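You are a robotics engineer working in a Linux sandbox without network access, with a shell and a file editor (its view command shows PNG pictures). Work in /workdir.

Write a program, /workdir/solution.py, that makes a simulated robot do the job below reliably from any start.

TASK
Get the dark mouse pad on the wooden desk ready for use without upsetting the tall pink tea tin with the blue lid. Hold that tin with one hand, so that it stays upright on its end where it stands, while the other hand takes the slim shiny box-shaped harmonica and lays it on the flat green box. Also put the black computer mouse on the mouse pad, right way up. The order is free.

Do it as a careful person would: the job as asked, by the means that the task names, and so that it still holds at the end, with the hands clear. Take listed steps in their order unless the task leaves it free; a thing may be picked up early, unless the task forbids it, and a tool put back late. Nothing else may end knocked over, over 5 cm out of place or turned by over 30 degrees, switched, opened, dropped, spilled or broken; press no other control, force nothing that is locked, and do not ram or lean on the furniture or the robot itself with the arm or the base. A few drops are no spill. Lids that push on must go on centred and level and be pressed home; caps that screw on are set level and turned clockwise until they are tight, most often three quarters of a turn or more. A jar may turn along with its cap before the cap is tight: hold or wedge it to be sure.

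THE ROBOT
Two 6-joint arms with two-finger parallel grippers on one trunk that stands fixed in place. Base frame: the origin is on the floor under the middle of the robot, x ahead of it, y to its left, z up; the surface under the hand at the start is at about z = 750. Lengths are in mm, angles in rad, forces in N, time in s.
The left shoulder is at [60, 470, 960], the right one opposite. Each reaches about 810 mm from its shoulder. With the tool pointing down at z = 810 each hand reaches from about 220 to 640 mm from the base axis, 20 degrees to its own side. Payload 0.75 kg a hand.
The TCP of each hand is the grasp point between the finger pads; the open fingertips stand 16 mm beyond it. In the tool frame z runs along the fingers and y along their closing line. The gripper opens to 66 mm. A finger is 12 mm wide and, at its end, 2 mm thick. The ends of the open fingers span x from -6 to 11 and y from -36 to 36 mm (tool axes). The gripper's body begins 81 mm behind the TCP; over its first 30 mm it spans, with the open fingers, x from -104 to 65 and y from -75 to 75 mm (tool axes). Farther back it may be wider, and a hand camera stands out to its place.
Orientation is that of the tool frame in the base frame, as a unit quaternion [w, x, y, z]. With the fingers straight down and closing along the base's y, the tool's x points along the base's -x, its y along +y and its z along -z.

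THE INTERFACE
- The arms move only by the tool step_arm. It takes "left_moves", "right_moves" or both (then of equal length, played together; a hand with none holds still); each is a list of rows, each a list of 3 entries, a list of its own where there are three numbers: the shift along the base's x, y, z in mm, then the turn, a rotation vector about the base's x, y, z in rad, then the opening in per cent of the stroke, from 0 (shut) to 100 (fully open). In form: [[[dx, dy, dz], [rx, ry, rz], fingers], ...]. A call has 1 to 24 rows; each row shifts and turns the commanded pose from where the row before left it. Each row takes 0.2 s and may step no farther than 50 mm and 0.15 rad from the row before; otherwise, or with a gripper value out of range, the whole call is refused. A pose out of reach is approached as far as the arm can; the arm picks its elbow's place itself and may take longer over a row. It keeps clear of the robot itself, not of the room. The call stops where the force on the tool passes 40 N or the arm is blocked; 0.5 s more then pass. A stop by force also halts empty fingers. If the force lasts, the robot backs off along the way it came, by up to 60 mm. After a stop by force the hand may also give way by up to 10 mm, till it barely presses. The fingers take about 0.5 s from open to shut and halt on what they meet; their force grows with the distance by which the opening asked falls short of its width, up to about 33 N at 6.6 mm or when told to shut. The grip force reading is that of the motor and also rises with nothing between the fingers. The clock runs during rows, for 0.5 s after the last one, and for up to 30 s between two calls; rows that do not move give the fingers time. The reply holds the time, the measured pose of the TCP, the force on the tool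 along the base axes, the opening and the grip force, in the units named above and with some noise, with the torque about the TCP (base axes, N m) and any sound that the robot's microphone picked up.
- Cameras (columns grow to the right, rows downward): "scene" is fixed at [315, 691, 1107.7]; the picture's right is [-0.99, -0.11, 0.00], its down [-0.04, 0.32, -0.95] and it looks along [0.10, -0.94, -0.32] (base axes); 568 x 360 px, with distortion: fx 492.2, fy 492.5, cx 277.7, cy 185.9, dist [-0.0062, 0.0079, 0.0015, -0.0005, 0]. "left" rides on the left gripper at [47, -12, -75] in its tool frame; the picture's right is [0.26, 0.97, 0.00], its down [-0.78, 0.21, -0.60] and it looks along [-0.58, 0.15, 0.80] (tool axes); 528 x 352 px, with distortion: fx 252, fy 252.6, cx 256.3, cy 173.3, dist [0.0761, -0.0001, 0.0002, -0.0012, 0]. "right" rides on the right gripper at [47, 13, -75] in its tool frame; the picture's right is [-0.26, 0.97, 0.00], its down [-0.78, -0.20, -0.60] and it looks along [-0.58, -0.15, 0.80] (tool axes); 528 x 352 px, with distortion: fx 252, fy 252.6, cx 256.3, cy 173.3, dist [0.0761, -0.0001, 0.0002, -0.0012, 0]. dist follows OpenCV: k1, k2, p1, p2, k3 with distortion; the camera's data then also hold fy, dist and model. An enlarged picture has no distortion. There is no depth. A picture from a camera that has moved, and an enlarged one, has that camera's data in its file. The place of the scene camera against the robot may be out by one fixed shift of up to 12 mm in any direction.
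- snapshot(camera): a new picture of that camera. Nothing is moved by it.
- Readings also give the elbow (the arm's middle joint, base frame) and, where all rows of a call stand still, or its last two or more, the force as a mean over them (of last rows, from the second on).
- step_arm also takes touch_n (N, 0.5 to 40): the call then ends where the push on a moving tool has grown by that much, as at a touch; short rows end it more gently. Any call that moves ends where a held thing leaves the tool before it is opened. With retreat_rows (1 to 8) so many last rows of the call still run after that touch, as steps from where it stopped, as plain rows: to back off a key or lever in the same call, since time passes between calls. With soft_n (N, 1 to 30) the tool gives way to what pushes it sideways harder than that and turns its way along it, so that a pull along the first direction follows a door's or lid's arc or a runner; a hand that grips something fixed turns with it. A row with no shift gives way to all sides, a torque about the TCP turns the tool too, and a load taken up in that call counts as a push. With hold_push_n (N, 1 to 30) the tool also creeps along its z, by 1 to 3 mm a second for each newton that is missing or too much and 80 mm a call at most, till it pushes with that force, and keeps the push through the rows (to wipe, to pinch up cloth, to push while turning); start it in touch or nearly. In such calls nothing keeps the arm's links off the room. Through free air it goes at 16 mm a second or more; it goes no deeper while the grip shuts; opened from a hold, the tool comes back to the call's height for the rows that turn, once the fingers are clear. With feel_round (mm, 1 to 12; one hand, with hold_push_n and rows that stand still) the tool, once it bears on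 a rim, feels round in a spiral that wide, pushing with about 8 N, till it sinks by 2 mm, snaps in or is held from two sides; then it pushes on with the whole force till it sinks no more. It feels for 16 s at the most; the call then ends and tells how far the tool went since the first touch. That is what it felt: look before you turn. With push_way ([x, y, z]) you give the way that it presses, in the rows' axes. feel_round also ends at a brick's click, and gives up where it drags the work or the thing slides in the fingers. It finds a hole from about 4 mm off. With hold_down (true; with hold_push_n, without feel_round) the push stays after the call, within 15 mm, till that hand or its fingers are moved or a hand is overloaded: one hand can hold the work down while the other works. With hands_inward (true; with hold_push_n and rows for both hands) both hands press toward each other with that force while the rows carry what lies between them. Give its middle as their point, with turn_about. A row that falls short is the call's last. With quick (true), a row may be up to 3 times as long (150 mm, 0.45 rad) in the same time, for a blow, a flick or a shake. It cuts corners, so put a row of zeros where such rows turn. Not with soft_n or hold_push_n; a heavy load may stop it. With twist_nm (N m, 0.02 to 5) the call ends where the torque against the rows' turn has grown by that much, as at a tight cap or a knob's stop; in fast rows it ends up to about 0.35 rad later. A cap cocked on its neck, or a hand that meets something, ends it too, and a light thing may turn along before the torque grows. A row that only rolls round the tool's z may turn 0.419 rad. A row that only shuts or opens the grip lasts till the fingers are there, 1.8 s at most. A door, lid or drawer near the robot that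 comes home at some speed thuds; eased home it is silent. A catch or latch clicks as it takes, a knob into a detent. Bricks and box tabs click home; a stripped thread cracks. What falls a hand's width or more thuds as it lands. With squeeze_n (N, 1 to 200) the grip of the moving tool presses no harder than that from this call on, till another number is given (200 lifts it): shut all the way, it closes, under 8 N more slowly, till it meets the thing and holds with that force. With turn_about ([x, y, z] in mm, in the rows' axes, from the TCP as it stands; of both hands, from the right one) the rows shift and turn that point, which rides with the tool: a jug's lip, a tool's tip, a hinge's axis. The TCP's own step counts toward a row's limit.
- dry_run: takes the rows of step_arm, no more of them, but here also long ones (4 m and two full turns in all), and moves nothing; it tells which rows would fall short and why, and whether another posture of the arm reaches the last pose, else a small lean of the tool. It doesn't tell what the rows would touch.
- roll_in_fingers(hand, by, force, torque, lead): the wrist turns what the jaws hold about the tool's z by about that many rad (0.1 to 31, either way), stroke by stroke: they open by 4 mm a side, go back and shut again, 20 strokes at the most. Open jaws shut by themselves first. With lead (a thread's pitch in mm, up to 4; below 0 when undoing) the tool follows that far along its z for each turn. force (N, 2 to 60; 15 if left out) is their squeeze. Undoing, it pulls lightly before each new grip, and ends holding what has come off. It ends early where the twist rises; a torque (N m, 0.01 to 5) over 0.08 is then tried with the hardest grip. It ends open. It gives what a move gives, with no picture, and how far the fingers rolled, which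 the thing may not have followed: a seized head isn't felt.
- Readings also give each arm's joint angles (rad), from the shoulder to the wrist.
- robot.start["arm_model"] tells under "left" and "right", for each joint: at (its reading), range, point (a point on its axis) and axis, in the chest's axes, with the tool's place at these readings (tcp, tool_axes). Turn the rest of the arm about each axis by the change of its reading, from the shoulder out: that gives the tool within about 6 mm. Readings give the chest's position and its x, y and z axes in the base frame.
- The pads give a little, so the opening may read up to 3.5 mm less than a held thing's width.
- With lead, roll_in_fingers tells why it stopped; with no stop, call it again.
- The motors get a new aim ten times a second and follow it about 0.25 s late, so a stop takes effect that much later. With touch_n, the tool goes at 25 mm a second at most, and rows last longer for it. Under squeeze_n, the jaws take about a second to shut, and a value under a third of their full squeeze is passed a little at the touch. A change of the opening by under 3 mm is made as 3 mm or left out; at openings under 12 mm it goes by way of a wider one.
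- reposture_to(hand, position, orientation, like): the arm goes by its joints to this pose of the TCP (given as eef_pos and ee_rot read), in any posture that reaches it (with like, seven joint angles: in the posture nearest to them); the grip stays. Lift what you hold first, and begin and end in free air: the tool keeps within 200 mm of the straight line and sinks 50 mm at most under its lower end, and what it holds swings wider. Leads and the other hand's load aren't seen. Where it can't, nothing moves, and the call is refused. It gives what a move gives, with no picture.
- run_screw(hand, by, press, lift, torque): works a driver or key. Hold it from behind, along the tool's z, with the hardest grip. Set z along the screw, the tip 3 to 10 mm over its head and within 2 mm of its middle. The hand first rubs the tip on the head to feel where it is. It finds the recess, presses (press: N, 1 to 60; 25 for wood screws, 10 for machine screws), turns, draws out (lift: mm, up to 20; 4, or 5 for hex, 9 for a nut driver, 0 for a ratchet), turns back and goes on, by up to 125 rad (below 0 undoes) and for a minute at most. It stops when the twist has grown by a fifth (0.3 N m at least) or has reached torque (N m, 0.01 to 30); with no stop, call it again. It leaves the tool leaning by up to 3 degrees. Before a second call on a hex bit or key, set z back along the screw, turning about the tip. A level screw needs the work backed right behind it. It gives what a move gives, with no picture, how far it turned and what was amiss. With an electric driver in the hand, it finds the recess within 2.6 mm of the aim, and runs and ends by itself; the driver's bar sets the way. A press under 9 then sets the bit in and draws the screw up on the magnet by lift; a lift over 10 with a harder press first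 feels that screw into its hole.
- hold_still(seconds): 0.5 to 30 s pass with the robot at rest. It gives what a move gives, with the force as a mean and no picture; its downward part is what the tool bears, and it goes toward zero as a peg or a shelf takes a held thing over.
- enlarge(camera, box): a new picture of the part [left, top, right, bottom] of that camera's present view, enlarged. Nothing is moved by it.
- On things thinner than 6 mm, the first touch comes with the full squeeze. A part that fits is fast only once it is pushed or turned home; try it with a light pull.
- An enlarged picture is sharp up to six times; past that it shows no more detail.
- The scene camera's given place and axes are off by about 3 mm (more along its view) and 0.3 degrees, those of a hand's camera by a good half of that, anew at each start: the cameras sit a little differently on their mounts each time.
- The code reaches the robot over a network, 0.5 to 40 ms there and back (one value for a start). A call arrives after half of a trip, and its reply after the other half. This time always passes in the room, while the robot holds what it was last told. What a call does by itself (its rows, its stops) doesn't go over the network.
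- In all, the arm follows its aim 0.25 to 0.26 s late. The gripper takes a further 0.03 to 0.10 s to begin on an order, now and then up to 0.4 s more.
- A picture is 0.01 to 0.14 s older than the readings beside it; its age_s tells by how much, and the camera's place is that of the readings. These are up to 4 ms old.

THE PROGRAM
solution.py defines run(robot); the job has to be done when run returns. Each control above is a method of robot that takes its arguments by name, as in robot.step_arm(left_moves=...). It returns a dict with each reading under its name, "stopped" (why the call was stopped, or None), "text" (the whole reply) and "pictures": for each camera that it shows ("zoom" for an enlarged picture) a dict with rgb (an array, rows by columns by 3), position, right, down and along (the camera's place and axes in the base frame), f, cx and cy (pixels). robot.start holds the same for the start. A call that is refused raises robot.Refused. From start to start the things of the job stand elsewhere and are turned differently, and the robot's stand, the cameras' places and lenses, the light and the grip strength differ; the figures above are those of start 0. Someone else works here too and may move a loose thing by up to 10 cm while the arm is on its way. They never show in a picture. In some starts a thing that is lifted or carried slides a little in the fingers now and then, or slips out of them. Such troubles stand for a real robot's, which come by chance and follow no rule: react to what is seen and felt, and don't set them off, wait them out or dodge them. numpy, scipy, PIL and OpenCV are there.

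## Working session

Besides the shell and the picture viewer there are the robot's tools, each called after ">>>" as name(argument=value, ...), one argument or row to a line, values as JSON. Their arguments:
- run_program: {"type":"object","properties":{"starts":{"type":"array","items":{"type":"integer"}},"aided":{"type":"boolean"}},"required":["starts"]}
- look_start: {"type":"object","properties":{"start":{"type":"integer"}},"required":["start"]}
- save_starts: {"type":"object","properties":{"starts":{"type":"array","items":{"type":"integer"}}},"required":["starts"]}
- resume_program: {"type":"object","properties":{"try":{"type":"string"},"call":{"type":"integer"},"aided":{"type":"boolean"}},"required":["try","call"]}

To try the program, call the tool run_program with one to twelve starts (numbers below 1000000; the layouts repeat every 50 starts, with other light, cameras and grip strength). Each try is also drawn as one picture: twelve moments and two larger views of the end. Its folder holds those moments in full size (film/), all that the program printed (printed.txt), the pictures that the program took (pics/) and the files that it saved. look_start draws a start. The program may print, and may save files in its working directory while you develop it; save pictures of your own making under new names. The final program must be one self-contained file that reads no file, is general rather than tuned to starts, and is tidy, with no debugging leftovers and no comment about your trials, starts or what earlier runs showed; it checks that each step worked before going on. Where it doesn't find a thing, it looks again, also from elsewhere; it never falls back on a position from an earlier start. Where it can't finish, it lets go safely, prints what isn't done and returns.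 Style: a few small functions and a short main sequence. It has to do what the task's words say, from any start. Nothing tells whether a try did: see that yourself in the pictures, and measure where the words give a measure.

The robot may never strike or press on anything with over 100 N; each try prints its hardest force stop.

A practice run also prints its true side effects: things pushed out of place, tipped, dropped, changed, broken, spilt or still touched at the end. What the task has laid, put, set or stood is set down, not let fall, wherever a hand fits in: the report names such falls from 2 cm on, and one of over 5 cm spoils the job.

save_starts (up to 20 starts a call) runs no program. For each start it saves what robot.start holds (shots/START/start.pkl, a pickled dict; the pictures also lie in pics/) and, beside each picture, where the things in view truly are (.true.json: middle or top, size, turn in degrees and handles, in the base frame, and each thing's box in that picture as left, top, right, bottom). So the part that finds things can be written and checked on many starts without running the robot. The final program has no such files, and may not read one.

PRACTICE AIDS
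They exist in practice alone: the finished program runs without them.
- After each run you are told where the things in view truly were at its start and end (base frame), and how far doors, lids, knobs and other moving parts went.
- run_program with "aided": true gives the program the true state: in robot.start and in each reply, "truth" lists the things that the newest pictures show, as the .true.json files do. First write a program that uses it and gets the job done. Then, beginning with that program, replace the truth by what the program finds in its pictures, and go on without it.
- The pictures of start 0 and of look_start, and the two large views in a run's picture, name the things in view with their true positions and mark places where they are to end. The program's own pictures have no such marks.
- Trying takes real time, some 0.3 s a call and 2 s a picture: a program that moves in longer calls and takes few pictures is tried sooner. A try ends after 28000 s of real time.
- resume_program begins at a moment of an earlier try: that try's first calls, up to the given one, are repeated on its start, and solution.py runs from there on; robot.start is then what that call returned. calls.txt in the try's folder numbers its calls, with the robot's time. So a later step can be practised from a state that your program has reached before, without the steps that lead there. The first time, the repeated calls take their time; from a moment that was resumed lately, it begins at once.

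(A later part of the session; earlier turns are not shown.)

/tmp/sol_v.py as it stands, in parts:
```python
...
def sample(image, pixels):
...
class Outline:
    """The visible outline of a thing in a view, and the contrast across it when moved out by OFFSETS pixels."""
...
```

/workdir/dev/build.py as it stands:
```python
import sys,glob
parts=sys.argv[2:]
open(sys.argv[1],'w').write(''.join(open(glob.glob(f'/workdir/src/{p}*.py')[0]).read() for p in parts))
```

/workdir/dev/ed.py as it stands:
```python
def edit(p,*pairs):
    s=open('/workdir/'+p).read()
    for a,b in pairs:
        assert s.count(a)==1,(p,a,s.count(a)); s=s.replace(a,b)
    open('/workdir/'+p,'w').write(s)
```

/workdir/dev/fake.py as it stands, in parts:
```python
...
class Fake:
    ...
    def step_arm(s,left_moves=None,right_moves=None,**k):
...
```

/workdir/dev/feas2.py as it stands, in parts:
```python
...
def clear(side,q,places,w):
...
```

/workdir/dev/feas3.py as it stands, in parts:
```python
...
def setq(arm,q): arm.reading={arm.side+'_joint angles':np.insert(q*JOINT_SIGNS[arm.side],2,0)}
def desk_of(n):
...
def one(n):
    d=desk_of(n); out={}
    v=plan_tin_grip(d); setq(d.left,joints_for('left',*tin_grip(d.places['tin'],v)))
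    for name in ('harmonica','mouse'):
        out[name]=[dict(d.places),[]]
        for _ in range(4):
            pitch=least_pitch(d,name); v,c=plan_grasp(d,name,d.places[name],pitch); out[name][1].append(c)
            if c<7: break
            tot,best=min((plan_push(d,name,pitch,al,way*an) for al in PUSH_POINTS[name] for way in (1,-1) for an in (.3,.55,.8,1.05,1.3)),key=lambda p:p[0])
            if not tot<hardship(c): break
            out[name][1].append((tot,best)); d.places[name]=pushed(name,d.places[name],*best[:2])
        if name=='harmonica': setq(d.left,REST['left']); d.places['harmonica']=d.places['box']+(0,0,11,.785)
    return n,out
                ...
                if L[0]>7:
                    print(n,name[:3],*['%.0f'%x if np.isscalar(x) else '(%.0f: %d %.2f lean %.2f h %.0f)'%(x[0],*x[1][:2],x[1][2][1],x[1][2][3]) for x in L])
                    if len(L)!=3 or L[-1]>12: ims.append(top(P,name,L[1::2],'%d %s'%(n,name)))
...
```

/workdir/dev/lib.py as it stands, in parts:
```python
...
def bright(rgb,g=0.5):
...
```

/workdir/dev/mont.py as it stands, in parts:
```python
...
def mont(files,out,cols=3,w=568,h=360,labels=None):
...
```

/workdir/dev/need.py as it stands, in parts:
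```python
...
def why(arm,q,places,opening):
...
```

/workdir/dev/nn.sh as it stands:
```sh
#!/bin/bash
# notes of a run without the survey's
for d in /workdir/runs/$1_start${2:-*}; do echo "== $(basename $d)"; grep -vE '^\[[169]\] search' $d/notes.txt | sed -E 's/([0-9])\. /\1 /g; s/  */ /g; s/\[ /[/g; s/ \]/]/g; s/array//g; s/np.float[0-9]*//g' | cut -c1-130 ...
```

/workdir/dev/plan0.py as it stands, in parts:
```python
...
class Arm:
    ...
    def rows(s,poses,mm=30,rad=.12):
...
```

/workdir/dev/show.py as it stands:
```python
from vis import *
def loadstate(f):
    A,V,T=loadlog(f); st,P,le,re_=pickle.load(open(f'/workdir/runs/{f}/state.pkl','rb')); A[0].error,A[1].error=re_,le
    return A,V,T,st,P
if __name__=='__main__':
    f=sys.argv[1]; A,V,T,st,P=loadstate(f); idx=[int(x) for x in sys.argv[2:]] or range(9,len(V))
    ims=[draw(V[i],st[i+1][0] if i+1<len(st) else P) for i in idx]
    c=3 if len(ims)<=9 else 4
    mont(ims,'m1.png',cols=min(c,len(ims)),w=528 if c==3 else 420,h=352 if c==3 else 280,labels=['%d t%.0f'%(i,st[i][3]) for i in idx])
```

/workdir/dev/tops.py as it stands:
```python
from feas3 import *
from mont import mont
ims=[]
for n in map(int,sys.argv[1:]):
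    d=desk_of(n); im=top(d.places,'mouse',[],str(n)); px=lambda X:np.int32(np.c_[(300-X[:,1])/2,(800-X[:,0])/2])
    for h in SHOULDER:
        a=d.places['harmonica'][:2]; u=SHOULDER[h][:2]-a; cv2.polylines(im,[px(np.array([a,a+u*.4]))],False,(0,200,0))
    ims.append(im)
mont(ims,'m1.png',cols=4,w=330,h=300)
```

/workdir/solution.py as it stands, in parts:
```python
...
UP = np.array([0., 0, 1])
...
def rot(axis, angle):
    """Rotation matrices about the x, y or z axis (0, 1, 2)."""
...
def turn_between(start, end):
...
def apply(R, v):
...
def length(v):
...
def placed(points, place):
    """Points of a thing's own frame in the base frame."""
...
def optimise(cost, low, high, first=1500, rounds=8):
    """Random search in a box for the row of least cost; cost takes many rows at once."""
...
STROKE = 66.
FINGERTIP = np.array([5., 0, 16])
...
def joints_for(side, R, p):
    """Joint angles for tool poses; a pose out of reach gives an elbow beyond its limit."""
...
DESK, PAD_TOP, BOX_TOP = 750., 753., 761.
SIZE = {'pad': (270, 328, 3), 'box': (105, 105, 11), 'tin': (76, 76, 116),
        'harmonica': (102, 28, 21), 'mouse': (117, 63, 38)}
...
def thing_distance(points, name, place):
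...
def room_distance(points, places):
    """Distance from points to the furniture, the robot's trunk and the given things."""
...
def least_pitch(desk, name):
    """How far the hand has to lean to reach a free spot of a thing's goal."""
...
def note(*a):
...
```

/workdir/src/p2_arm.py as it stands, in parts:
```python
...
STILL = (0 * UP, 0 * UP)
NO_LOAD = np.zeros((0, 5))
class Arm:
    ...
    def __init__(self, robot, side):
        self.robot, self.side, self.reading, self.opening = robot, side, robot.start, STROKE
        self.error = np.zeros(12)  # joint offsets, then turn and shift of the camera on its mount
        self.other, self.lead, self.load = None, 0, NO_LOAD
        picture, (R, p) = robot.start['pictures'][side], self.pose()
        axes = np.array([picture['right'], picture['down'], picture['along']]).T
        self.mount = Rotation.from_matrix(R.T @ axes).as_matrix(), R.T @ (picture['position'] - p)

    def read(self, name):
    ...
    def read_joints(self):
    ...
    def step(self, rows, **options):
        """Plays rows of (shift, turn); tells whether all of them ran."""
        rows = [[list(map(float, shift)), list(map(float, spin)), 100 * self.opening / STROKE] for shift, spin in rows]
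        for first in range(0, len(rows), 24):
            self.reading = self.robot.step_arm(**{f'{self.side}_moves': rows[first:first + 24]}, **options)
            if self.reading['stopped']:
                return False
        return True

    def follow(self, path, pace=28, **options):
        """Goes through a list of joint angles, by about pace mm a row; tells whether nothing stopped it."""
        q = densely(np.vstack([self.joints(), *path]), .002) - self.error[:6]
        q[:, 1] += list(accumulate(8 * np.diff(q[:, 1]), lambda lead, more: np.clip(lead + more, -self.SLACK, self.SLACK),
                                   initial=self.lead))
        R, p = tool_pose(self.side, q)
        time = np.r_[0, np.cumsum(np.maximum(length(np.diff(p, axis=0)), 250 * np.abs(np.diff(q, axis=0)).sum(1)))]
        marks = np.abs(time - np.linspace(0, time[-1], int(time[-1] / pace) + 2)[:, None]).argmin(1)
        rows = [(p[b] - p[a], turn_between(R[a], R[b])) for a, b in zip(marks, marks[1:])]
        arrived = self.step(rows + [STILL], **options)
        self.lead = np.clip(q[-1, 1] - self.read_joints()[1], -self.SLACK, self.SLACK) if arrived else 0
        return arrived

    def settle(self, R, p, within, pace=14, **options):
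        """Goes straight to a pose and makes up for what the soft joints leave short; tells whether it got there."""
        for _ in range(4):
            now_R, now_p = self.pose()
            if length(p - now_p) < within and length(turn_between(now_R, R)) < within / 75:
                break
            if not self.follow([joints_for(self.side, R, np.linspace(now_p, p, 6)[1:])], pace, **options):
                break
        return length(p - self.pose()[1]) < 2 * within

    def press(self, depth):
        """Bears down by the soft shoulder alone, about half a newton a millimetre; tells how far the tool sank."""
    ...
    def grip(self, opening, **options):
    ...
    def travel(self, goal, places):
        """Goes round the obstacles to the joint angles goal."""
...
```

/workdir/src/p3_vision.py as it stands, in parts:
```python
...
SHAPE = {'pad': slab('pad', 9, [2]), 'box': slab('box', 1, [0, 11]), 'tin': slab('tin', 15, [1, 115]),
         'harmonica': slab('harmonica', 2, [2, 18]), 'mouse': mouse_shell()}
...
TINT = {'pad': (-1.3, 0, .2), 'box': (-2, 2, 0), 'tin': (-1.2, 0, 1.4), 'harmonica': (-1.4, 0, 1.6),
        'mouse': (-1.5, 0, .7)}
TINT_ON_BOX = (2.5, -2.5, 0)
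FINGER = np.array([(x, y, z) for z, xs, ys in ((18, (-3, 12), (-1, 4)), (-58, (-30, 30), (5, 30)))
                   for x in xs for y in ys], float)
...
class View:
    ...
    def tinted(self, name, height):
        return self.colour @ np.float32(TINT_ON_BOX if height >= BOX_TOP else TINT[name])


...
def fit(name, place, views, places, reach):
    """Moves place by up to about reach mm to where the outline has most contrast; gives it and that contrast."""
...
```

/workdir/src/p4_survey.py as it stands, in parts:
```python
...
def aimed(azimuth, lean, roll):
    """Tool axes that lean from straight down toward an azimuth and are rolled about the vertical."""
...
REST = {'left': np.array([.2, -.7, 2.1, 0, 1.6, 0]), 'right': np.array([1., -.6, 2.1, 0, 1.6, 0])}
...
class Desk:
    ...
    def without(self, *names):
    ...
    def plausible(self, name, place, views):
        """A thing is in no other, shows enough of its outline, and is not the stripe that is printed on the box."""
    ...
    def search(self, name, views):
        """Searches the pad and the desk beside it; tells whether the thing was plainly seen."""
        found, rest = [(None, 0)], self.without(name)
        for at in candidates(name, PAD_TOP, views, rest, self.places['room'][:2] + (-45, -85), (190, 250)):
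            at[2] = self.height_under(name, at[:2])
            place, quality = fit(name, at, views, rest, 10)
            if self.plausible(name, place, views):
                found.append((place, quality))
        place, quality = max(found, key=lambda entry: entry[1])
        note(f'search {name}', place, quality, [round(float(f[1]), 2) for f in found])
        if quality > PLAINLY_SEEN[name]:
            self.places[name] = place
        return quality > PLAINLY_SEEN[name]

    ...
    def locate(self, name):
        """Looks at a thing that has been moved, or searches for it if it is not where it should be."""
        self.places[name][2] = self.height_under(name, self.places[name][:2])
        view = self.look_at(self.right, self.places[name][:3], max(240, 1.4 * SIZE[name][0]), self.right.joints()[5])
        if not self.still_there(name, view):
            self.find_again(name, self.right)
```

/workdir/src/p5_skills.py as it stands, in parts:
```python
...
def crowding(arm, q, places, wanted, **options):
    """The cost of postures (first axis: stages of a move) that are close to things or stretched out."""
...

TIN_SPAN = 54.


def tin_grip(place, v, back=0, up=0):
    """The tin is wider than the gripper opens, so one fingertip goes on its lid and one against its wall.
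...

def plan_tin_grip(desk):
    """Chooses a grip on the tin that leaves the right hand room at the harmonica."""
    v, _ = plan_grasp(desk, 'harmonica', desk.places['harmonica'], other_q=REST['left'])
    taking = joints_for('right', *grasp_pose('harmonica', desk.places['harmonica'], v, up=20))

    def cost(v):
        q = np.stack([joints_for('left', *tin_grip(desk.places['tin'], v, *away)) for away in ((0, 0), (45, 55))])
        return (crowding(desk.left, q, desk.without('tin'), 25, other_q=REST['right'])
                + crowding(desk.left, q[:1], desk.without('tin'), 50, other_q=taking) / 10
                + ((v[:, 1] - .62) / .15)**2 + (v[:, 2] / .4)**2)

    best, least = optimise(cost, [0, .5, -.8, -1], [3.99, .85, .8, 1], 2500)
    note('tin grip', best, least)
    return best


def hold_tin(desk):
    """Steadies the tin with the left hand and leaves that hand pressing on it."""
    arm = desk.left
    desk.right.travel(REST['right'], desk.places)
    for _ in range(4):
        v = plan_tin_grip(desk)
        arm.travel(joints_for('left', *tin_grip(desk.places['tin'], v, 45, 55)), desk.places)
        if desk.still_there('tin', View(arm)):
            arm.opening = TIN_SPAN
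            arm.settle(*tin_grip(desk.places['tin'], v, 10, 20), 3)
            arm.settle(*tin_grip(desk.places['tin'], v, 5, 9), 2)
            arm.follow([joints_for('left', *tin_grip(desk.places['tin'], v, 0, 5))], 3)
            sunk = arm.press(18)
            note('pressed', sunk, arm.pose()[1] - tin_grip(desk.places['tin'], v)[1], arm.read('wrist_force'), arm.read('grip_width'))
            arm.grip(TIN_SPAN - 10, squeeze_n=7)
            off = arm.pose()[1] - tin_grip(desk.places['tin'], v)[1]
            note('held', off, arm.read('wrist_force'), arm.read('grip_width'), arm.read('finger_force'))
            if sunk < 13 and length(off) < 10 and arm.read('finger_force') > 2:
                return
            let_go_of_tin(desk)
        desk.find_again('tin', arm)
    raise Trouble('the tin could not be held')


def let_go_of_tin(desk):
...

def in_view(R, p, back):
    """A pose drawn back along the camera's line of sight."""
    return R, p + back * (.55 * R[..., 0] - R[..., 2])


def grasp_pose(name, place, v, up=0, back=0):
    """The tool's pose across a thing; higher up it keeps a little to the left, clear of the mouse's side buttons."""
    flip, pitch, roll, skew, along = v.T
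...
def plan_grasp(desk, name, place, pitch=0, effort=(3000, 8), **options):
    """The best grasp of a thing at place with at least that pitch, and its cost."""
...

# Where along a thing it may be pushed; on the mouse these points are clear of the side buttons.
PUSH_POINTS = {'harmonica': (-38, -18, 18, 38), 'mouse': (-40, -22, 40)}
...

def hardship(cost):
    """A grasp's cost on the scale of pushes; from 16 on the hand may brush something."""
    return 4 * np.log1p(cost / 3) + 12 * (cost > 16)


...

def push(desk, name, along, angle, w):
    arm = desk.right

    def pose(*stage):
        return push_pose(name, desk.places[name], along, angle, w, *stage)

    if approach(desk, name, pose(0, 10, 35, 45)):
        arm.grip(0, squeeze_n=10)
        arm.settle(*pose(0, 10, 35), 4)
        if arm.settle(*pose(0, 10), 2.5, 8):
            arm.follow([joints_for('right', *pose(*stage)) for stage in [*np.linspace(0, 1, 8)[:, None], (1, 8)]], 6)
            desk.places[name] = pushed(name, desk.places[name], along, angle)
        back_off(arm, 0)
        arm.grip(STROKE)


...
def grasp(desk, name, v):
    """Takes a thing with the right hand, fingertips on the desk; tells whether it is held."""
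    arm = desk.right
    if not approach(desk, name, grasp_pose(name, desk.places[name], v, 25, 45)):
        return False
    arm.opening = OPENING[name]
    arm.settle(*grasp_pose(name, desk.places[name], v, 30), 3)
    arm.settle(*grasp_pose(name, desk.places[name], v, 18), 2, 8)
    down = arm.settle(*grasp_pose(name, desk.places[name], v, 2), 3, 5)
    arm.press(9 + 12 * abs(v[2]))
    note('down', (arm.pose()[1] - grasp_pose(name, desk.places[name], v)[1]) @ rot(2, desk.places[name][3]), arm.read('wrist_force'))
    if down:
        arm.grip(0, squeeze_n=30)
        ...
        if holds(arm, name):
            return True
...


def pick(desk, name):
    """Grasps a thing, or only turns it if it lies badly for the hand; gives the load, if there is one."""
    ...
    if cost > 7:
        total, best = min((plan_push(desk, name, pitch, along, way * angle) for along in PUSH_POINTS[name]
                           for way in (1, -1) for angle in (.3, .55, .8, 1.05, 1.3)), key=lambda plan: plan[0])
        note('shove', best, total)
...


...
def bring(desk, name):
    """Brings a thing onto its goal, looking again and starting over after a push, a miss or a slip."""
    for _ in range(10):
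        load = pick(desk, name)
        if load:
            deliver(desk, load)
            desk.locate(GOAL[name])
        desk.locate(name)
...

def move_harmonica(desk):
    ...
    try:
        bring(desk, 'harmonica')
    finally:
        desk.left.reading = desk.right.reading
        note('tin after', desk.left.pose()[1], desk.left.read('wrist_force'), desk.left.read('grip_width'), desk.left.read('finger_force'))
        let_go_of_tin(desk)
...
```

View /workdir/dev/m1.png

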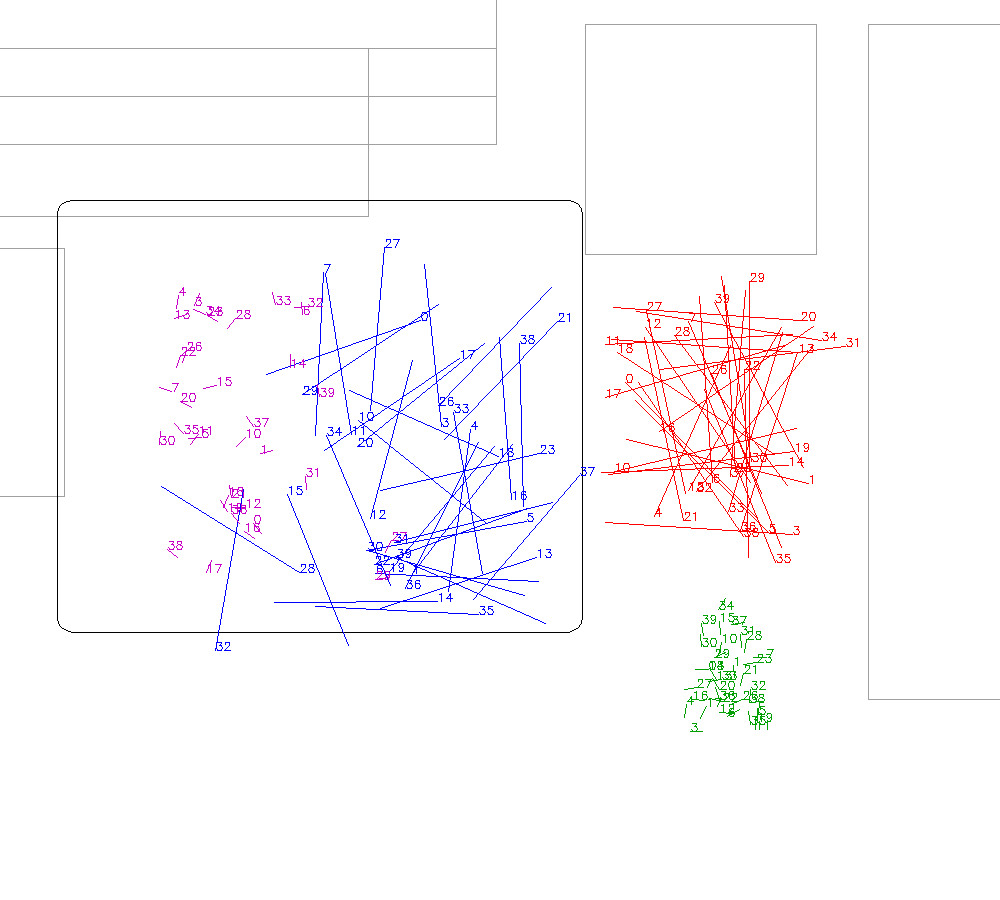

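```bash
cd /workdir/dev; export OMP_NUM_THREADS=1 OPENBLAS_NUM_THREADS=1; ls ../runs | tail -30 | tr '\n' ' '; for r in 019 020 021; do python pu.py $r; done; bash nn.sh 021 13
```

```text
006_start21 006_start6 007_start21 007_start6 008_start0 008_start28 009_start5 010_start5 011_start5 012_start10 012_start5 013_start10 013_start5 014_start10 014_start5 015_start10 015_start3 016_start3 017_start3 018_start10 018_start3 019_start4 019_start5 019_start6 020_start3 020_start4 021_start0 021_start12 021_start13 021_start5 start5 (-20, 0.6 tip [-23.  62.   9.] -> [-41.   5.  11.] dir [ 0.    0.54 -0.84] moved [ -9. -49.] turned -0.02 pad [-5. 16.]
start0 (-40, -0.8 tip [35. 42.  9.] -> [ 46. -23.   4.] dir [ 0.08 -0.21 -0.97] moved [-13. -33.] turned -0.63 pad [0. 0.]
start0 (-22, 0.8 tip [ 24. -57.  11.] -> [47. 10.  8.] dir [ 0.34 -0.46 -0.82] moved [18. 67.] turned 0.07 pad [1. 4.]
start12 (-22, -0.55 tip [-21. -63.  11.] -> [-37.  -1.   9.] dir [ 0.19 -0.53 -0.83] moved [-6. 53.] turned -0.49 pad [0. 0.]
start13 (-22, 0.8 tip [-22.  60.  25.] -> [-30. -26.  24.] dir [ 0.08  0.69 -0.72] moved [ -7. -88.] turned 0.00 pad [0. 0.]
start5 (40, 1.3 tip [ 38. -37.   6.] -> [21. 58.  6.] dir [ 0.06  0.49 -0.87] moved [-31.  33.] turned 1.10 pad [0. 0.]
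start5 (-22, 0.3 tip [-24.  60.   7.] -> [-37.  23.   5.] dir [ 0.35  0.43 -0.84] moved [ -1. -26.] turned 0.31 pad [0. 0.]
== 021_start13
[9] tin grip [3.75 0.6 0.01 -0.56] 0.05
[10] close tin [5.44 -3.38 0 0.07] 0.82
[10] pressed 4.43 [0.68 -1.02 -0.11] [-13.5 6.9 10.5] 56.0
[10] held [1.16 -1.18 0.59] [-1 2.5 12.2] 55.3 6.7
[10] grasp harmonica 0.00 [-0.81 -0.3 -0.03 -0.01 -1.09] 0.21
[11] close harmonica [-0.03 3.6 0 0] 0.51
[11] down [-1.53 1.02 -4.69] [-6.4 -7.5 4.7]
[11] closed 27.4 22.3
[11] carry [-0.03 0.32 -2.12 0.15 2.33 0 0.02 -0.11] 1.09
[11] STOP right 154.90 stopped in row 24 (right hand): the held thing left the tool; the commanded pose is now the measured [-6.7 
[11] set [0 0 30.22 0 0] [-6.7 -9.2 -0.8] 0.0
[11] STOP right 155.90 stopped in row 1 (right hand): the held thing left the tool; the commanded pose is now the measured [-4.6 -
[12] close box [0.85 -0.37 0 0.01] 0.83
[13] close harmonica [1.39 -2.45 0 0.02] 0.48
[13] grasp harmonica 0.00 [-0.25 -0.02 0 0 -0.3] 0.00
[14] close harmonica [0.25 1.8 0 0.03] 0.43
[14] down [-1.35 0.61 -3.16] [-16.6 -21 5.4]
[14] closed 27.2 21.6
[14] carry [0.21 0.18 -0.11 2.46 -2.07 0 0.09 0.06] 0.41
[15] close box [-0.74 -1.04 0 -0.01] 0.88
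[15] set [-0.5 0.22 0.05 0 0] [-6 -6.3 9] 27.2
[16] close box [0.14 0.86 0 0.01] 0.85
[17] close harmonica [-2.04 -0.95 0 0.06] 0.46
[17] tin after [616.67 190.16 868.03] [7.9 -2.4 2] 44.6 0.7
[17] grasp mouse 0.20 [-0.88 0.3 0.02 -0.02 -12.78] 596.51
[17] shove (-22, 0.8, ([-0.17, 0.75, 2.72, 20.69])) 3.29
[18] close mouse [0.66 -0.27 0 0.03] 0.73
[19] close mouse [-7.53 -13.38 0 0.23] 0.05
[21] search mouse [512.17 -142.15 750 4.65] 0.71 [0.0, 0.71, 0.39, 0.64]
[21] grasp mouse 0.20 [0.06 -0.19 0.02 0.02 -12.14] 2.11
[22] close mouse [-0.76 -1.13 0 -0.01] 0.56
[22] down [1.95 -0.13 -1] [-6.4 -6.4 3.9]
[22] closed 61.0 21.8
[22] carry [-0.82 -1 2.2 1.18 -0.78 0 0.1 0.3] 2.45
[22] set [1.54 0.38 1.46 0 0] [-11 -12.2 8.7] 60.8
[23] close pad [2.23 -2.46 0 -0.01] 0.86
[24] close mouse [-1.81 -1.06 0 -0.02] 0.33Traceback (most recent call last):
  File "/workdir/dev/pu.py", line 14, in <module>
    n=[l for l in N if int(l[1:l.index(']')])<b['views']][-1]
      ~~~~~~~~~~~~~~~~~~~~~~~~~~~~~~~~~~~~~~~~~~~~~~~~~~~^^^^
IndexError: list index out of range
```

```bash
cd /workdir/dev; export OMP_NUM_THREADS=1 OPENBLAS_NUM_THREADS=1; cat > onpad.py <<'E'
from show import *
ims=[];lab=[]
for f in ['019_start4','019_start6','020_start3','020_start4','021_start0','021_start5','021_start12','021_start13','019_start5']:
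    A,V,T,st,P=loadstate(f)
    if 'mouse' not in P or P['mouse'][2]<752: print(f,'not on pad'); continue
    v=V[-1]; L=Outline(v,'mouse',P['mouse'],P)
    i=sample(v.colour,L.pixels-5*L.normals); o=sample(v.colour,L.pixels+5*L.normals)
    print(f,'in',np.exp(np.median(i,0)),'out',np.exp(np.median(o,0)),'d',np.median(i-o,0),'sd',(i-o).std(0))
    ims.append(bright(v.rgb,.6)); lab.append(f)
mont(ims,'m1.png',cols=3,w=480,h=320,labels=lab)
E
python onpad.py
```

```text
019_start4 in [32.53 24.73 21.58] out [48.06 31.15 23.15] d [-0.31 -0.16 -0.02] sd [0.43 0.47 0.54]
019_start6 in [74.92 58.33 48.62] out [43.16 29.14 22.24] d [0.17 0.24 0.4 ] sd [0.98 0.94 0.93]
020_start3 not on pad
020_start4 not on pad
021_start0 in [36.08 28.33 24.15] out [45.43 31.84 25.24] d [-0.2  -0.09  0.04] sd [0.21 0.24 0.2 ]
021_start5 in [40.31 27.88 22.47] out [45.14 30.83 23.65] d [-0.17 -0.1   0.  ] sd [0.31 0.32 0.34]
021_start12 in [38.41 28.2  22.99] out [45.44 29.33 21.97] d [-0.16 -0.06  0.05] sd [0.25 0.31 0.34]
021_start13 in [51.46 38.55 32.38] out [64.52 43.64 33.46] d [-0.17 -0.09 -0.  ] sd [0.76 0.72 0.7 ]
019_start5 not on pad
```

View /workdir/dev/m1.png

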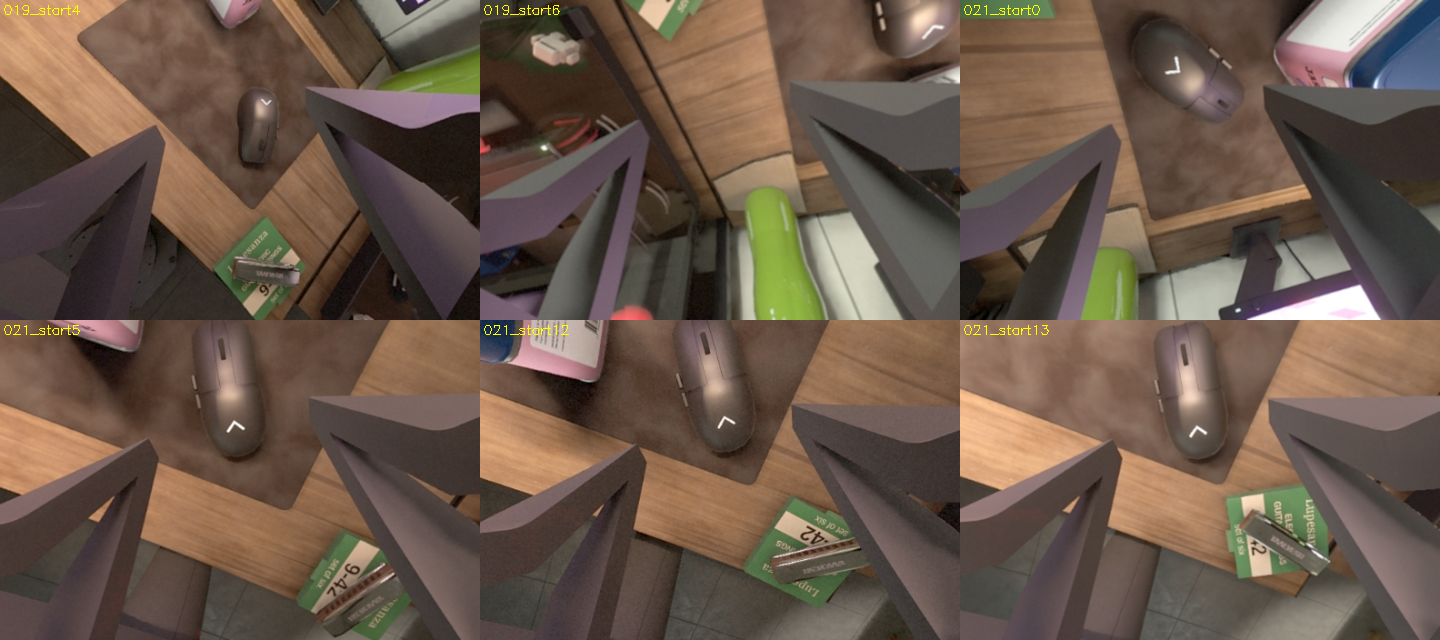

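```bash
cd /workdir/dev; export OMP_NUM_THREADS=1 OPENBLAS_NUM_THREADS=1; grep -hE 'pressed|held \[|tin after|close tin' ../runs/019*/notes.txt ../runs/02[01]*/notes.txt | sed -E 's/  */ /g'; python tin.py 021_start5; python tin.py 021_start0
```

```text
[10] close tin [-2.4 -0.92 0. -0.01] 0.84
[10] pressed 5.66 [ 1.46 0.8 -0.99] [-8.4 5. 11.6] 54.8
[10] held [ 1.89 0.88 -1.24] [-9.3 5.8 10.4] 54.1 6.6
[14] tin after [559.76 235.6 864.8 ] [ 0.3 -0.3 9.8] 53.9 5.9
[10] close tin [-0.23 1.11 0. -0. ] 0.76
[10] pressed 5.80 [3.17 0.3 1.31] [-7.9 6.8 12.1] 55.1
[10] held [ 4.33 -0.13 0.8 ] [-0.9 4.7 13.4] 54.2 4.7
[14] tin after [502.18 192.39 866.65] [ 0. 1.3 12. ] 53.9 5.1
[10] close tin [2.34 2.52 0. 0. ] 0.73
[10] pressed 2.28 [ 1.46 -0.95 1.54] [-15.7 11.4 9.7] 54.7
[10] held [ 2.3 -1.09 1.47] [-6.7 4.6 10.8] 53.0 6.7
[14] tin after [607.51 99.45 864.94] [-0.2 0.6 9.9] 52.4 4.8
[10] close tin [ 6.22 -0.55 0. -0.04] 0.75
[10] pressed 3.54 [-2.76 -1.17 -0.77] [-5.6 0.9 13.6] 54.9
[10] held [-1.68 -0.74 -0.68] [-5.5 1.5 13.6] 54.3 7.2
[14] tin after [477.03 64.01 866.95] [-1.2 -0.1 13.5] 54.1 6.5
[10] close tin [0.59 0.66 0. 0.02] 0.82
[10] pressed 4.33 [-0.38 0.34 0.11] [-4.9 2.3 11.2] 54.9
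[10] held [0.16 0.43 0.06] [-4.9 1.9 11.3] 53.8 6.0
[14] tin after [502.68 169.68 858.33] [ 1.3 0.1 10. ] 53.8 5.8
[10] close tin [ 5.44 -3.38 0. 0.07] 0.82
[10] pressed 4.43 [ 0.68 -1.02 -0.11] [-13.5 6.9 10.5] 56.0
[10] held [ 1.16 -1.18 0.59] [-1. 2.5 12.2] 55.3 6.7
[17] tin after [616.67 190.16 868.03] [ 7.9 -2.4 2. ] 44.6 0.7
[10] close tin [ 0.08 -2.18 0. 0.01] 0.75
[10] pressed 0.95 [ 0.67 -0.49 2.27] [-11. 7.4 16.3] 55.4
[10] held [ 0.93 -1.37 1.37] [-6.3 5.4 16.5] 54.8 7.2
[14] tin after [497.09 191.35 866.53] [-0.4 0.3 14.3] 54.8 6.2
== 021_start5
92 l L 494 210 887 w 53.9 f 0.0 tin 0 0 0 tilt 0 F [-12.   5.   2.]
93 l L 499 203 892 w 53.9 f 0.0 tin 0 0 0 tilt 0 F [-15.   6.   1.]
94 l L 500 201 882 w 53.9 f 0.1 tin 0 0 -1 tilt 0 F [-1.  2.  5.]
96 l L 499 198 874 w 54.2 f 0.7 tin 0 0 -1 tilt 0 F [-13.   8.   3.]
98 l L 500 195 873 w 55.4 f 4.9 tin 1 -2 0 tilt 1 F [-11.   7.  16.]
104 l L 502 194 873 w 54.8 f 7.2 tin 2 -3 0 tilt 1 F [-6.  5. 16.]
116 r L 502 193 872 w 54.8 f 6.2 tin 3 -5 0 tilt 0 F [-7.  4. 15.]
158 r L 503 192 872 w 54.8 f 6.1 tin 4 -7 0 tilt 0 F [-0.  0. 14.]
177 l L 503 193 870 w 66.1 f 0.9 tin 4 -8 0 tilt 0 F [-4.  3. 12.]
== 021_start0
97 l L 464 66 883 w 54.0 f 0.0 tin 0 0 0 tilt 0 F [ 3. -6.  4.]
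98 l L 466 68 883 w 54.0 f 0.0 tin 0 0 0 tilt 0 F [-11.  15.   1.]
100 l L 469 66 885 w 54.0 f 0.1 tin 0 0 0 tilt 0 F [-7.  8.  3.]
101 l L 472 66 876 w 54.0 f 0.0 tin 0 0 0 tilt 0 F [ 0. -3.  6.]
102 l L 472 69 872 w 54.0 f 0.0 tin 0 0 0 tilt 0 F [  7. -12.  -1.]
104 l L 472 71 867 w 54.1 f 0.1 tin 0 0 0 tilt 1 F [-3. -1.  1.]
106 l L 473 71 864 w 54.9 f 2.8 tin 1 1 -1 tilt 1 F [-6.  1. 14.]
112 l L 473 72 864 w 54.3 f 7.2 tin 2 1 -2 tilt 0 F [-6.  2. 14.]
152 r L 476 73 864 w 54.2 f 6.5 tin 5 3 -2 tilt 0 F [-2. -0. 13.]
216 r L 477 75 864 w 54.2 f 6.2 tin 7 4 -2 tilt 0 F [ 0.  0. 13.]
236 l L 475 73 860 w 66.0 f 0.0 tin 7 5 -2 tilt 0 F [-1.  1. 11.]
```

```bash
cd /workdir; cp -r src old/src_021; cat > /tmp/e1.py <<'E'
import sys; sys.path.insert(0,'/workdir/dev')
from ed import edit
edit('src/p2_arm.py',
("        self.other, self.lead, self.load = None, 0, NO_LOAD\n", "        self.other, self.lead, self.bearing, self.load = None, 0, 0, NO_LOAD\n"),
('''        """Plays rows of (shift, turn); tells whether all of them ran."""
''','''        """Plays rows of (shift, turn); tells whether all of them ran.

        A stop takes the lead from both arms, so an arm that is to keep bearing down takes that up again.
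        """
        if self.other.bearing and not self.other.lead:
            self.other.press(self.other.bearing)
'''),
('''            self.reading = self.robot.step_arm(**{f'{self.side}_moves': rows[first:first + 24]}, **options)
            if self.reading['stopped']:
                return False
''','''            moves = {f'{self.side}_moves': rows[first:first + 24]}
            self.reading = self.other.reading = self.robot.step_arm(**moves, **options)
            if self.reading['stopped']:
                self.lead = self.other.lead = 0
                return False
'''),
('''        q[:, 1] += list(accumulate(8 * np.diff(q[:, 1]), lambda lead, more: np.clip(lead + more, -self.SLACK, self.SLACK),
                                   initial=self.lead))
''','''        leads = list(accumulate(8 * np.diff(q[:, 1]), lambda lead, more: np.clip(lead + more, -self.SLACK, self.SLACK),
                                initial=self.lead))
        q[:, 1] += leads
        self.lead = leads[-1]
'''),
('''        rows = [(p[b] - p[a], turn_between(R[a], R[b])) for a, b in zip(marks, marks[1:])]
        arrived = self.step(rows + [STILL], **options)
        self.lead = np.clip(q[-1, 1] - self.read_joints()[1], -self.SLACK, self.SLACK) if arrived else 0
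        return arrived
''','''        return self.step([(p[b] - p[a], turn_between(R[a], R[b])) for a, b in zip(marks, marks[1:])] + [STILL])
'''),
("    def follow(self, path, pace=28, **options):","    def follow(self, path, pace=28):"),
("    def settle(self, R, p, within, pace=14, **options):","    def settle(self, R, p, within, pace=14):"),
("[1:])], pace, **options):","[1:])], pace):"),
)
edit('src/p3_vision.py',
("TINT_ON_BOX = (2.5, -2.5, 0)\n","TINT_ON = {('harmonica', BOX_TOP): (2.5, -2.5, 0), ('mouse', PAD_TOP): (-3.3, 0, 2.7)}\n"),
("np.float32(TINT_ON_BOX if height >= BOX_TOP else TINT[name])","np.float32(TINT_ON.get((name, height), TINT[name]))"),
)
edit('src/p4_survey.py',
('''            place, quality = fit(name, at, views, rest, 10)
            if self.plausible(name, place, views):
                found.append((place, quality))
''','''            for heading in (0, np.pi) if name == 'mouse' else (0,):
                place, quality = fit(name, at + (0, 0, 0, heading), views, rest, 10)
                if self.plausible(name, place, views):
                    found.append((place, quality))
'''),
("max(240, 1.4 * SIZE[name][0])","max(280, 1.4 * SIZE[name][0])"),
)
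edit('src/p5_skills.py',
('''def plan_tin_grip(desk):''','''def before_tin(place, v):
    """A pose above the lid from which the camera shows the whole tin."""
    return in_view(*tin_grip(place, v, 20, 30), 45)


def plan_tin_grip(desk):'''),
('''        q = np.stack([joints_for('left', *tin_grip(desk.places['tin'], v, *away)) for away in ((0, 0), (45, 55))])
''','''        q = np.stack([joints_for('left', *pose(desk.places['tin'], v)) for pose in (tin_grip, before_tin)])
'''),
('''def hold_tin(desk):
    """Steadies the tin with the left hand and leaves that hand pressing on it."""
    arm = desk.left
    desk.right.travel(REST['right'], desk.places)
    for _ in range(4):
        v = plan_tin_grip(desk)
        arm.travel(joints_for('left', *tin_grip(desk.places['tin'], v, 45, 55)), desk.places)
''','''def holds_tin(arm):
    return arm.bearing and arm.read('grip_width') > TIN_SPAN - 8 and arm.read('finger_force') > 2


def hold_tin(desk):
    """Steadies the tin with the left hand and leaves that hand pressing on it."""
    arm = desk.left
    let_go_of_tin(desk)
    desk.right.travel(REST['right'], desk.places)
    for _ in range(4):
        v = plan_tin_grip(desk)
        arm.travel(joints_for('left', *before_tin(desk.places['tin'], v)), desk.places)
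        arm.settle(*before_tin(desk.places['tin'], v), 8)
'''),
('''            arm.grip(TIN_SPAN - 10, squeeze_n=7)
''','''            arm.grip(TIN_SPAN - 10, squeeze_n=13)
            note('squeezed', arm.read('grip_width'), arm.read('finger_force'))
            arm.grip(TIN_SPAN - 10, squeeze_n=7)
            arm.bearing = 14
'''),
("if sunk < 13 and length(off) < 10 and arm.read('finger_force') > 2:","if sunk < 13 and length(off) < 10 and holds_tin(arm):"),
('''    arm = desk.left
    arm.grip(STROKE)
    R, p = arm.pose()
    arm.settle(R, p + 25 * UP - 12 * R[:, 2], 6)
    arm.settle(R, p + 50 * UP - 30 * R[:, 2], 8)
''','''    arm = desk.left
    if arm.opening < STROKE:
        note('tin after', arm.pose()[1], arm.read('wrist_force'), arm.read('grip_width'), arm.read('finger_force'))
        arm.bearing = 0
        arm.grip(STROKE)
        R, p = arm.pose()
        arm.settle(R, p + 25 * UP - 12 * R[:, 2], 6)
        arm.settle(R, p + 50 * UP - 30 * R[:, 2], 8)
'''),
('''def in_view(R, p, back):
    """A pose drawn back along the camera's line of sight."""
    return R, p + back * (.55 * R[..., 0] - R[..., 2])


''',''),
('''TIN_SPAN = 54.
''','''def in_view(R, p, back):
    """A pose drawn back and toward the camera's side, so that the camera shows what was between the fingers."""
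    return R, p + back * (.9 * R[..., 0] - R[..., 2])


TIN_SPAN = 54.
'''),
("    arm.press(9 + 12 * abs(v[2]))","    arm.press(13 + 12 * abs(v[2]))"),
('''    for _ in range(10):
        load = pick(desk, name)
''','''    for _ in range(10):
        if name == 'harmonica' and not holds_tin(desk.left):
            hold_tin(desk)
        load = pick(desk, name)
'''),
('''    hold_tin(desk)
    try:
        bring(desk, 'harmonica')
    finally:
        desk.left.reading = desk.right.reading
        note('tin after', desk.left.pose()[1], desk.left.read('wrist_force'), desk.left.read('grip_width'), desk.left.read('finger_force'))
''','''    try:
        bring(desk, 'harmonica')
    finally:
'''),
)
s=open('/workdir/src/p5_skills.py').read()
a=s.index('# Where along a thing it may be pushed'); b=s.index('def hardship')
s=s[:a]+'''# Where along a thing it may be pushed: at its ends to turn it, at its middle to shift it.
# On the mouse these points are clear of the side buttons.
PUSH_POINTS = {'harmonica': (-38, 0, 38), 'mouse': (-42, -18, 42)}


def pushed(name, place, along, travel):
    """Where a thing gets whose point along is pushed across it by travel mm."""
    lever, gyration = along * (abs(along) > 20), .35 * SIZE[name][0]
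    angle, shift = travel * np.array([lever, gyration**2]) / (lever**2 + gyration**2)
    return place + np.r_[shift * rot(2, place[3] + angle / 2)[:, 1], angle]


def push_pose(name, place, along, travel, w, share, gap=0, up=0, back=0):
    """The pose of the shut fingers at a share of a push; w holds their azimuth, lean, roll and height.

    Fingers that lean over the thing meet it above their tips.
    """
    side, R, now = -np.sign(travel), aimed(*w.T[:3]), pushed(name, place, along, share * travel)
    run = R[..., 2] @ rot(2, (place[3] + now[3]) / 2) / -R[..., 2, 2:]
    slope = np.tan(np.clip(np.arctan(side * run[..., 1:2]) + .27, 0, 1.2))
    apart = np.abs(SHAPE[name][:, 0] - along)
    section = SHAPE[name][apart < apart.min() + 8]
    rise = section[:, 2] - w[..., 3:]
    flanks = section[:, 1] + np.where(rise > 0, slope, 1) * rise + 4 * np.hypot(1, slope)
    met_at = np.maximum(section[flanks.argmax(-1), 2] - w[..., 3], 0)
    tip = np.stack([along + run[..., 0] * met_at, side * (flanks.max(-1) + gap), w[..., 3] + up], -1)
    contact = np.array([along, side * SIZE[name][1] / 3, 0])
    return in_view(R, placed(tip, place) + placed(contact, now) - placed(contact, place) - R @ FINGERTIP, back)


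def free_room(desk, name, place):
    """The gap from a thing at place to the nearest thing that it could run into."""
    edge = placed(SHAPE[name] * (1, 1, 0) + UP, place)
    to_pad = thing_distance(edge, 'pad', desk.places['pad']).min() if place[2] < PAD_TOP else np.inf
    return min(room_distance(edge, desk.without(name)).min(), to_pad)


def plan_push(desk, name, pitch, along, travel):
    """The best way to make a push, and the cost of that with the grasp that is to follow."""
    place, ahead = desk.places[name], np.sign(travel) * rot(2, desk.places[name][3])[:, 1]

    def cost(w):
        poses = [push_pose(name, place, along, travel, w, *stage) for stage in ((0, 10, 35, 45), (0, 10), (.5,), (1,))]
        R, p = poses[0]
        sight = apply(np.swapaxes(R, 1, 2), place[:3] - p) - desk.right.mount[1]
        over_buttons = (name == 'mouse' and along > 0) * 30 + 1
        return (crowding(desk.right, np.stack([joints_for('right', *pose) for pose in poses]), desk.without(name), 10, opening=0)
                + 20 * np.maximum(.93 - sight @ desk.right.mount[0][:, 2] / length(sight), 0)
                + over_buttons * np.maximum(-R[:, :, 2] @ ahead, 0) + w[:, 1]**2 + (w[:, 3] / 20)**2)

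    way = [pushed(name, place, along, share * travel) for share in (0, .3, .6, 1)]
    gaps = [free_room(desk, name, at) for at in way]
    total = max(min(gaps[0], 12) - min(gaps), 0)**2 / 8 + (travel / 70)**2
    if total > 12:
        return np.inf, None
    w, least = optimise(cost, [-1.5, 0, -4, 8], [2, 1.1, 4, .6 * SIZE[name][2]], 600, 6)
    if total + least > 14:
        return np.inf, None
    return total + least + hardship(plan_grasp(desk, name, way[-1], pitch, (600, 5))[1]), (along, travel, w)


'''+s[b:]
s=s.replace('def push(desk, name, along, angle, w):','def push(desk, name, along, travel, w):').replace('push_pose(name, desk.places[name], along, angle, w, *stage)','push_pose(name, desk.places[name], along, travel, w, *stage)').replace('pushed(name, desk.places[name], along, angle)','pushed(name, desk.places[name], along, travel)')
s=s.replace('''plan_push(desk, name, pitch, along, way * angle) for along in PUSH_POINTS[name]
                           for way in (1, -1) for angle in (.3, .55, .8, 1.05, 1.3))''','''plan_push(desk, name, pitch, along, way * travel) for along in PUSH_POINTS[name]
                           for way in (1, -1) for travel in (22, 38, 54, 70, 90))''')
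open('/workdir/src/p5_skills.py','w').write(s)
edit('dev/feas3.py',("for an in (.3,.55,.8,1.05,1.3)","for an in (22,38,54,70,90)"),("%d %.2f lean","%d %.0f lean"))
E
python /tmp/e1.py && python dev/build.py solution.py p1 p2 p3 p4 p5 x0 && cd dev && export OMP_NUM_THREADS=1 OPENBLAS_NUM_THREADS=1 && time python feas3.py
```

```text
0 har 11
1 mou 72 (1: -42 -38 lean 0.45 h 8) 0
5 mou 119 (8: -42 90 lean 0.55 h 8) 9 (4: -18 -38 lean 0.67 h 23) 1
7 mou 39 (2: -42 38 lean 0.66 h 8) 1
11 mou 204
12 mou 40 (2: -42 54 lean 0.55 h 9) 0
13 mou 797 (3: -42 -70 lean 0.73 h 16) 0
17 har 7 (3: 38 -70 lean 0.76 h 9) 0
17 mou 32 (4: -42 -38 lean 0.73 h 8) 2
18 mou 389 (5: -42 70 lean 0.87 h 22) 1
20 har 12 (6: 38 -38 lean 0.84 h 8) 7
20 mou 1087 (5: -42 -90 lean 0.89 h 19) 1
23 mou 14 (3: -42 38 lean 0.87 h 9) 2
26 mou 37 (2: -42 38 lean 0.56 h 15) 0
27 har 32
28 mou 148 (3: -42 54 lean 0.71 h 16) 1
29 har 21
30 mou 87 (6: -42 54 lean 0.98 h 9) 4
31 mou 237 (4: -42 -22 lean 0.54 h 8) 1
34 mou 1107 (14: -42 -70 lean 1.04 h 23) 3
35 mou 109 (3: -18 -38 lean 0.74 h 9) 1
36 mou 8 (4: -18 -22 lean 0.75 h 23) 1
38 mou 71 (3: -42 70 lean 0.49 h 8) 1
39 mou 203 (4: -42 54 lean 0.74 h 23) 1
real	5m43.483s
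user	10m3.860s
sys	1m1.313s
```

```bash
cd /workdir/dev; export OMP_NUM_THREADS=1 OPENBLAS_NUM_THREADS=1; cat > opts.py <<'E'
from need import *
import solution as S
n=int(sys.argv[1]); name={'m':'mouse','h':'harmonica'}[sys.argv[2]]
d=desk_of(n)
if name=='mouse': d.places['harmonica']=d.places['box']+(0,0,11,.785)
else: v=plan_tin_grip(d); setq(d.left,joints_for('left',*tin_grip(d.places['tin'],v)))
pitch=least_pitch(d,name); at=d.places[name]; opt=S.optimise; got=[]
def spy(*a,**k): r=opt(*a,**k); got.append(r); return r
S.optimise=spy
for al in PUSH_POINTS[name]:
  for tr in (-70,-38,38,70):
    got.clear(); tot,b=plan_push(d,name,pitch,al,tr); gaps=[free_room(d,name,pushed(name,at,al,s*tr)) for s in(0,.3,.6,1)]; o=''
    if got:
        w=got[0][0]; q=np.stack([joints_for('right',*push_pose(name,at,al,tr,w,*s)) for s in((0,10,35,45),(0,10),(.5,),(1,))]); o='push %.0f %s %s'%(got[0][1],w,why(d.right,q,d.without(name),0))
    print(al,tr,'gap %.0f'%min(gaps),o,'grasp %.0f'%plan_grasp(d,name,pushed(name,at,al,tr),pitch,(600,5))[1],'total %.0f'%tot)
E
python opts.py 11 m & python opts.py 27 h > /tmp/o27; wait; echo; cat /tmp/o27; python tops.py 11 27 29 0
```

```text
-42 -70 gap -1  grasp 7 total inf
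-42 -38 gap -1  grasp 94 total inf
-42 38 gap 9 push 5 [-0.32  1.09  1.9  22.8 ] room 7 desk 8 q3 1.32 grasp 163 total 35
-42 70 gap 6 push 5 [-0.31  1.09  1.93 22.8 ] room 7 desk 7 q3 1.33 grasp 102 total 37
-18 -70 gap -1  grasp 1017 total inf
-18 -38 gap -1  grasp 497 total inf
-18 38 gap 13 push 16 [-0.24  1.1   3.74 22.8 ] room 0 desk 2 q3 1.24 grasp 40 total inf
-18 70 gap 13 push 16 [-0.24  1.1  -2.25 22.8 ] box 12 room 0 desk 4 q3 1.23 grasp 4 total inf
42 -70 gap -1  grasp 386 total inf
42 -38 gap -1  grasp 345 total inf
42 38 gap 13 push 20 [-0.38  0.68  2.58 22.8 ] room 9 q3 0.79 grasp 4 total inf
42 70 gap 13 push 20 [-0.41  0.68  2.59 22.46] room 9 q3 0.73 grasp 1 total inf

-38 -70 gap 40 push 122 [ 1.19  0.94 -2.65  9.3 ] tin -21 mou -17 room -20 desk 8 arm -13 q3 0.70 grasp 10 total inf
-38 -38 gap 39 push 88 [ 1.27  1.07 -2.9  12.21] tin -16 mou 9 room -16 desk 3 arm 11 q3 0.81 grasp 12 total inf
-38 38 gap 39 push 43 [ 1.21  0.79  0.39 11.02] tin -8 mou 6 room -8 arm 15 q3 0.73 grasp 431 total inf
-38 70 gap 40 push 97 [ 1.09  1.1   0.32 11.76] tin -16 mou -17 room -9 desk 9 arm 10 q3 0.80 grasp 408 total inf
0 -70 gap 40 push 175 [ 0.69  0.97 -2.48 12.56] tin -26 mou -2 room 12 desk -9 arm -18 q3 0.67 grasp 2 total inf
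0 -38 gap 40 push 170 [ 0.88  0.94  4.   12.58] tin -20 mou 0 room 1 desk -4 arm -10 q3 0.65 grasp 6 total inf
0 38 gap 40 push 28 [ 0.85  0.85 -1.33 12.17] tin -2 mou -3 room -2 arm 8 q3 0.75 grasp 184 total inf
0 70 gap 40 push 229 [ 0.9   1.08 -2.47 12.21] tin -17 mou -9 room -10 desk -25 arm -10 q3 0.70 grasp 298 total inf
38 -70 gap 36 push 1742 [ 0.85  1.1  -3.22 12.6 ] tin -37 mou -8 room -10 desk -0 arm 11 q3 0.19 grasp 19 total inf
38 -38 gap 36 push 1741 [ 0.85  1.09  3.45 12.6 ] tin -16 mou 3 room -11 desk -19 q3 0.19 grasp 46 total inf
38 38 gap 36 push 179 [ 0.87  1.07  3.55 12.43] tin 3 mou -16 room -19 desk -18 q3 0.73 grasp 48 total inf
38 70 gap 36 push 361 [ 0.84  1.09  3.93 12.6 ] tin -10 mou -22 room -17 desk -28 arm 5 q3 0.64 grasp 55 total inf
```

View /workdir/dev/m1.png

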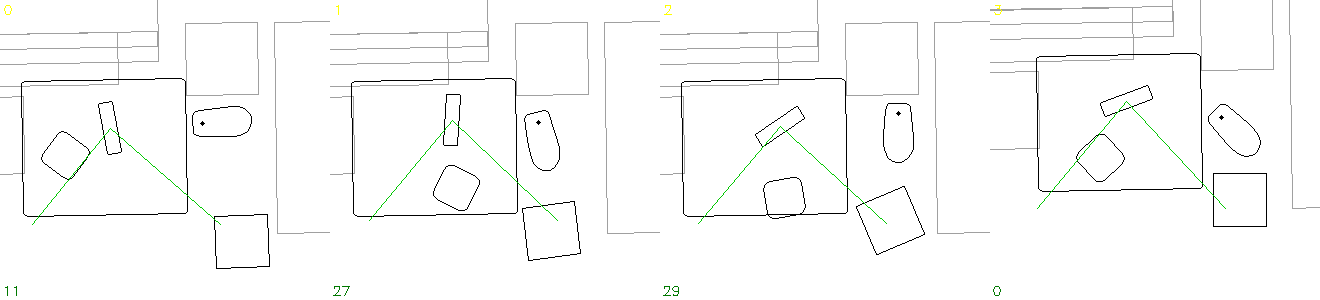

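```bash
cd /workdir; sed -i 's/if total + least > 14:/if total + least > 24:/' src/p5_skills.py; python dev/build.py solution.py p1 p2 p3 p4 p5 x0; cd dev; export OMP_NUM_THREADS=1 OPENBLAS_NUM_THREADS=1; python fake.py 11 1
```

```text
11  43s rows 1545 views 28 [0, 93, 24] | ti 2.6 ti 3.3 ti 2.8 ti 2.6 gr 205.1 sh 20.1 gr 0.2 ca 1.4 | har 348 mouse [-38. -97.] the tin could not be held
 1  46s rows 1337 views 26 [10, 90, 28] | ti 3.0 ti 2.1 ti 1.9 ti 2.2 gr 130.1 sh 2.7 gr 1.3 ca 5.1 | har 198 mouse [ 61. -78.] the tin could not be held
```

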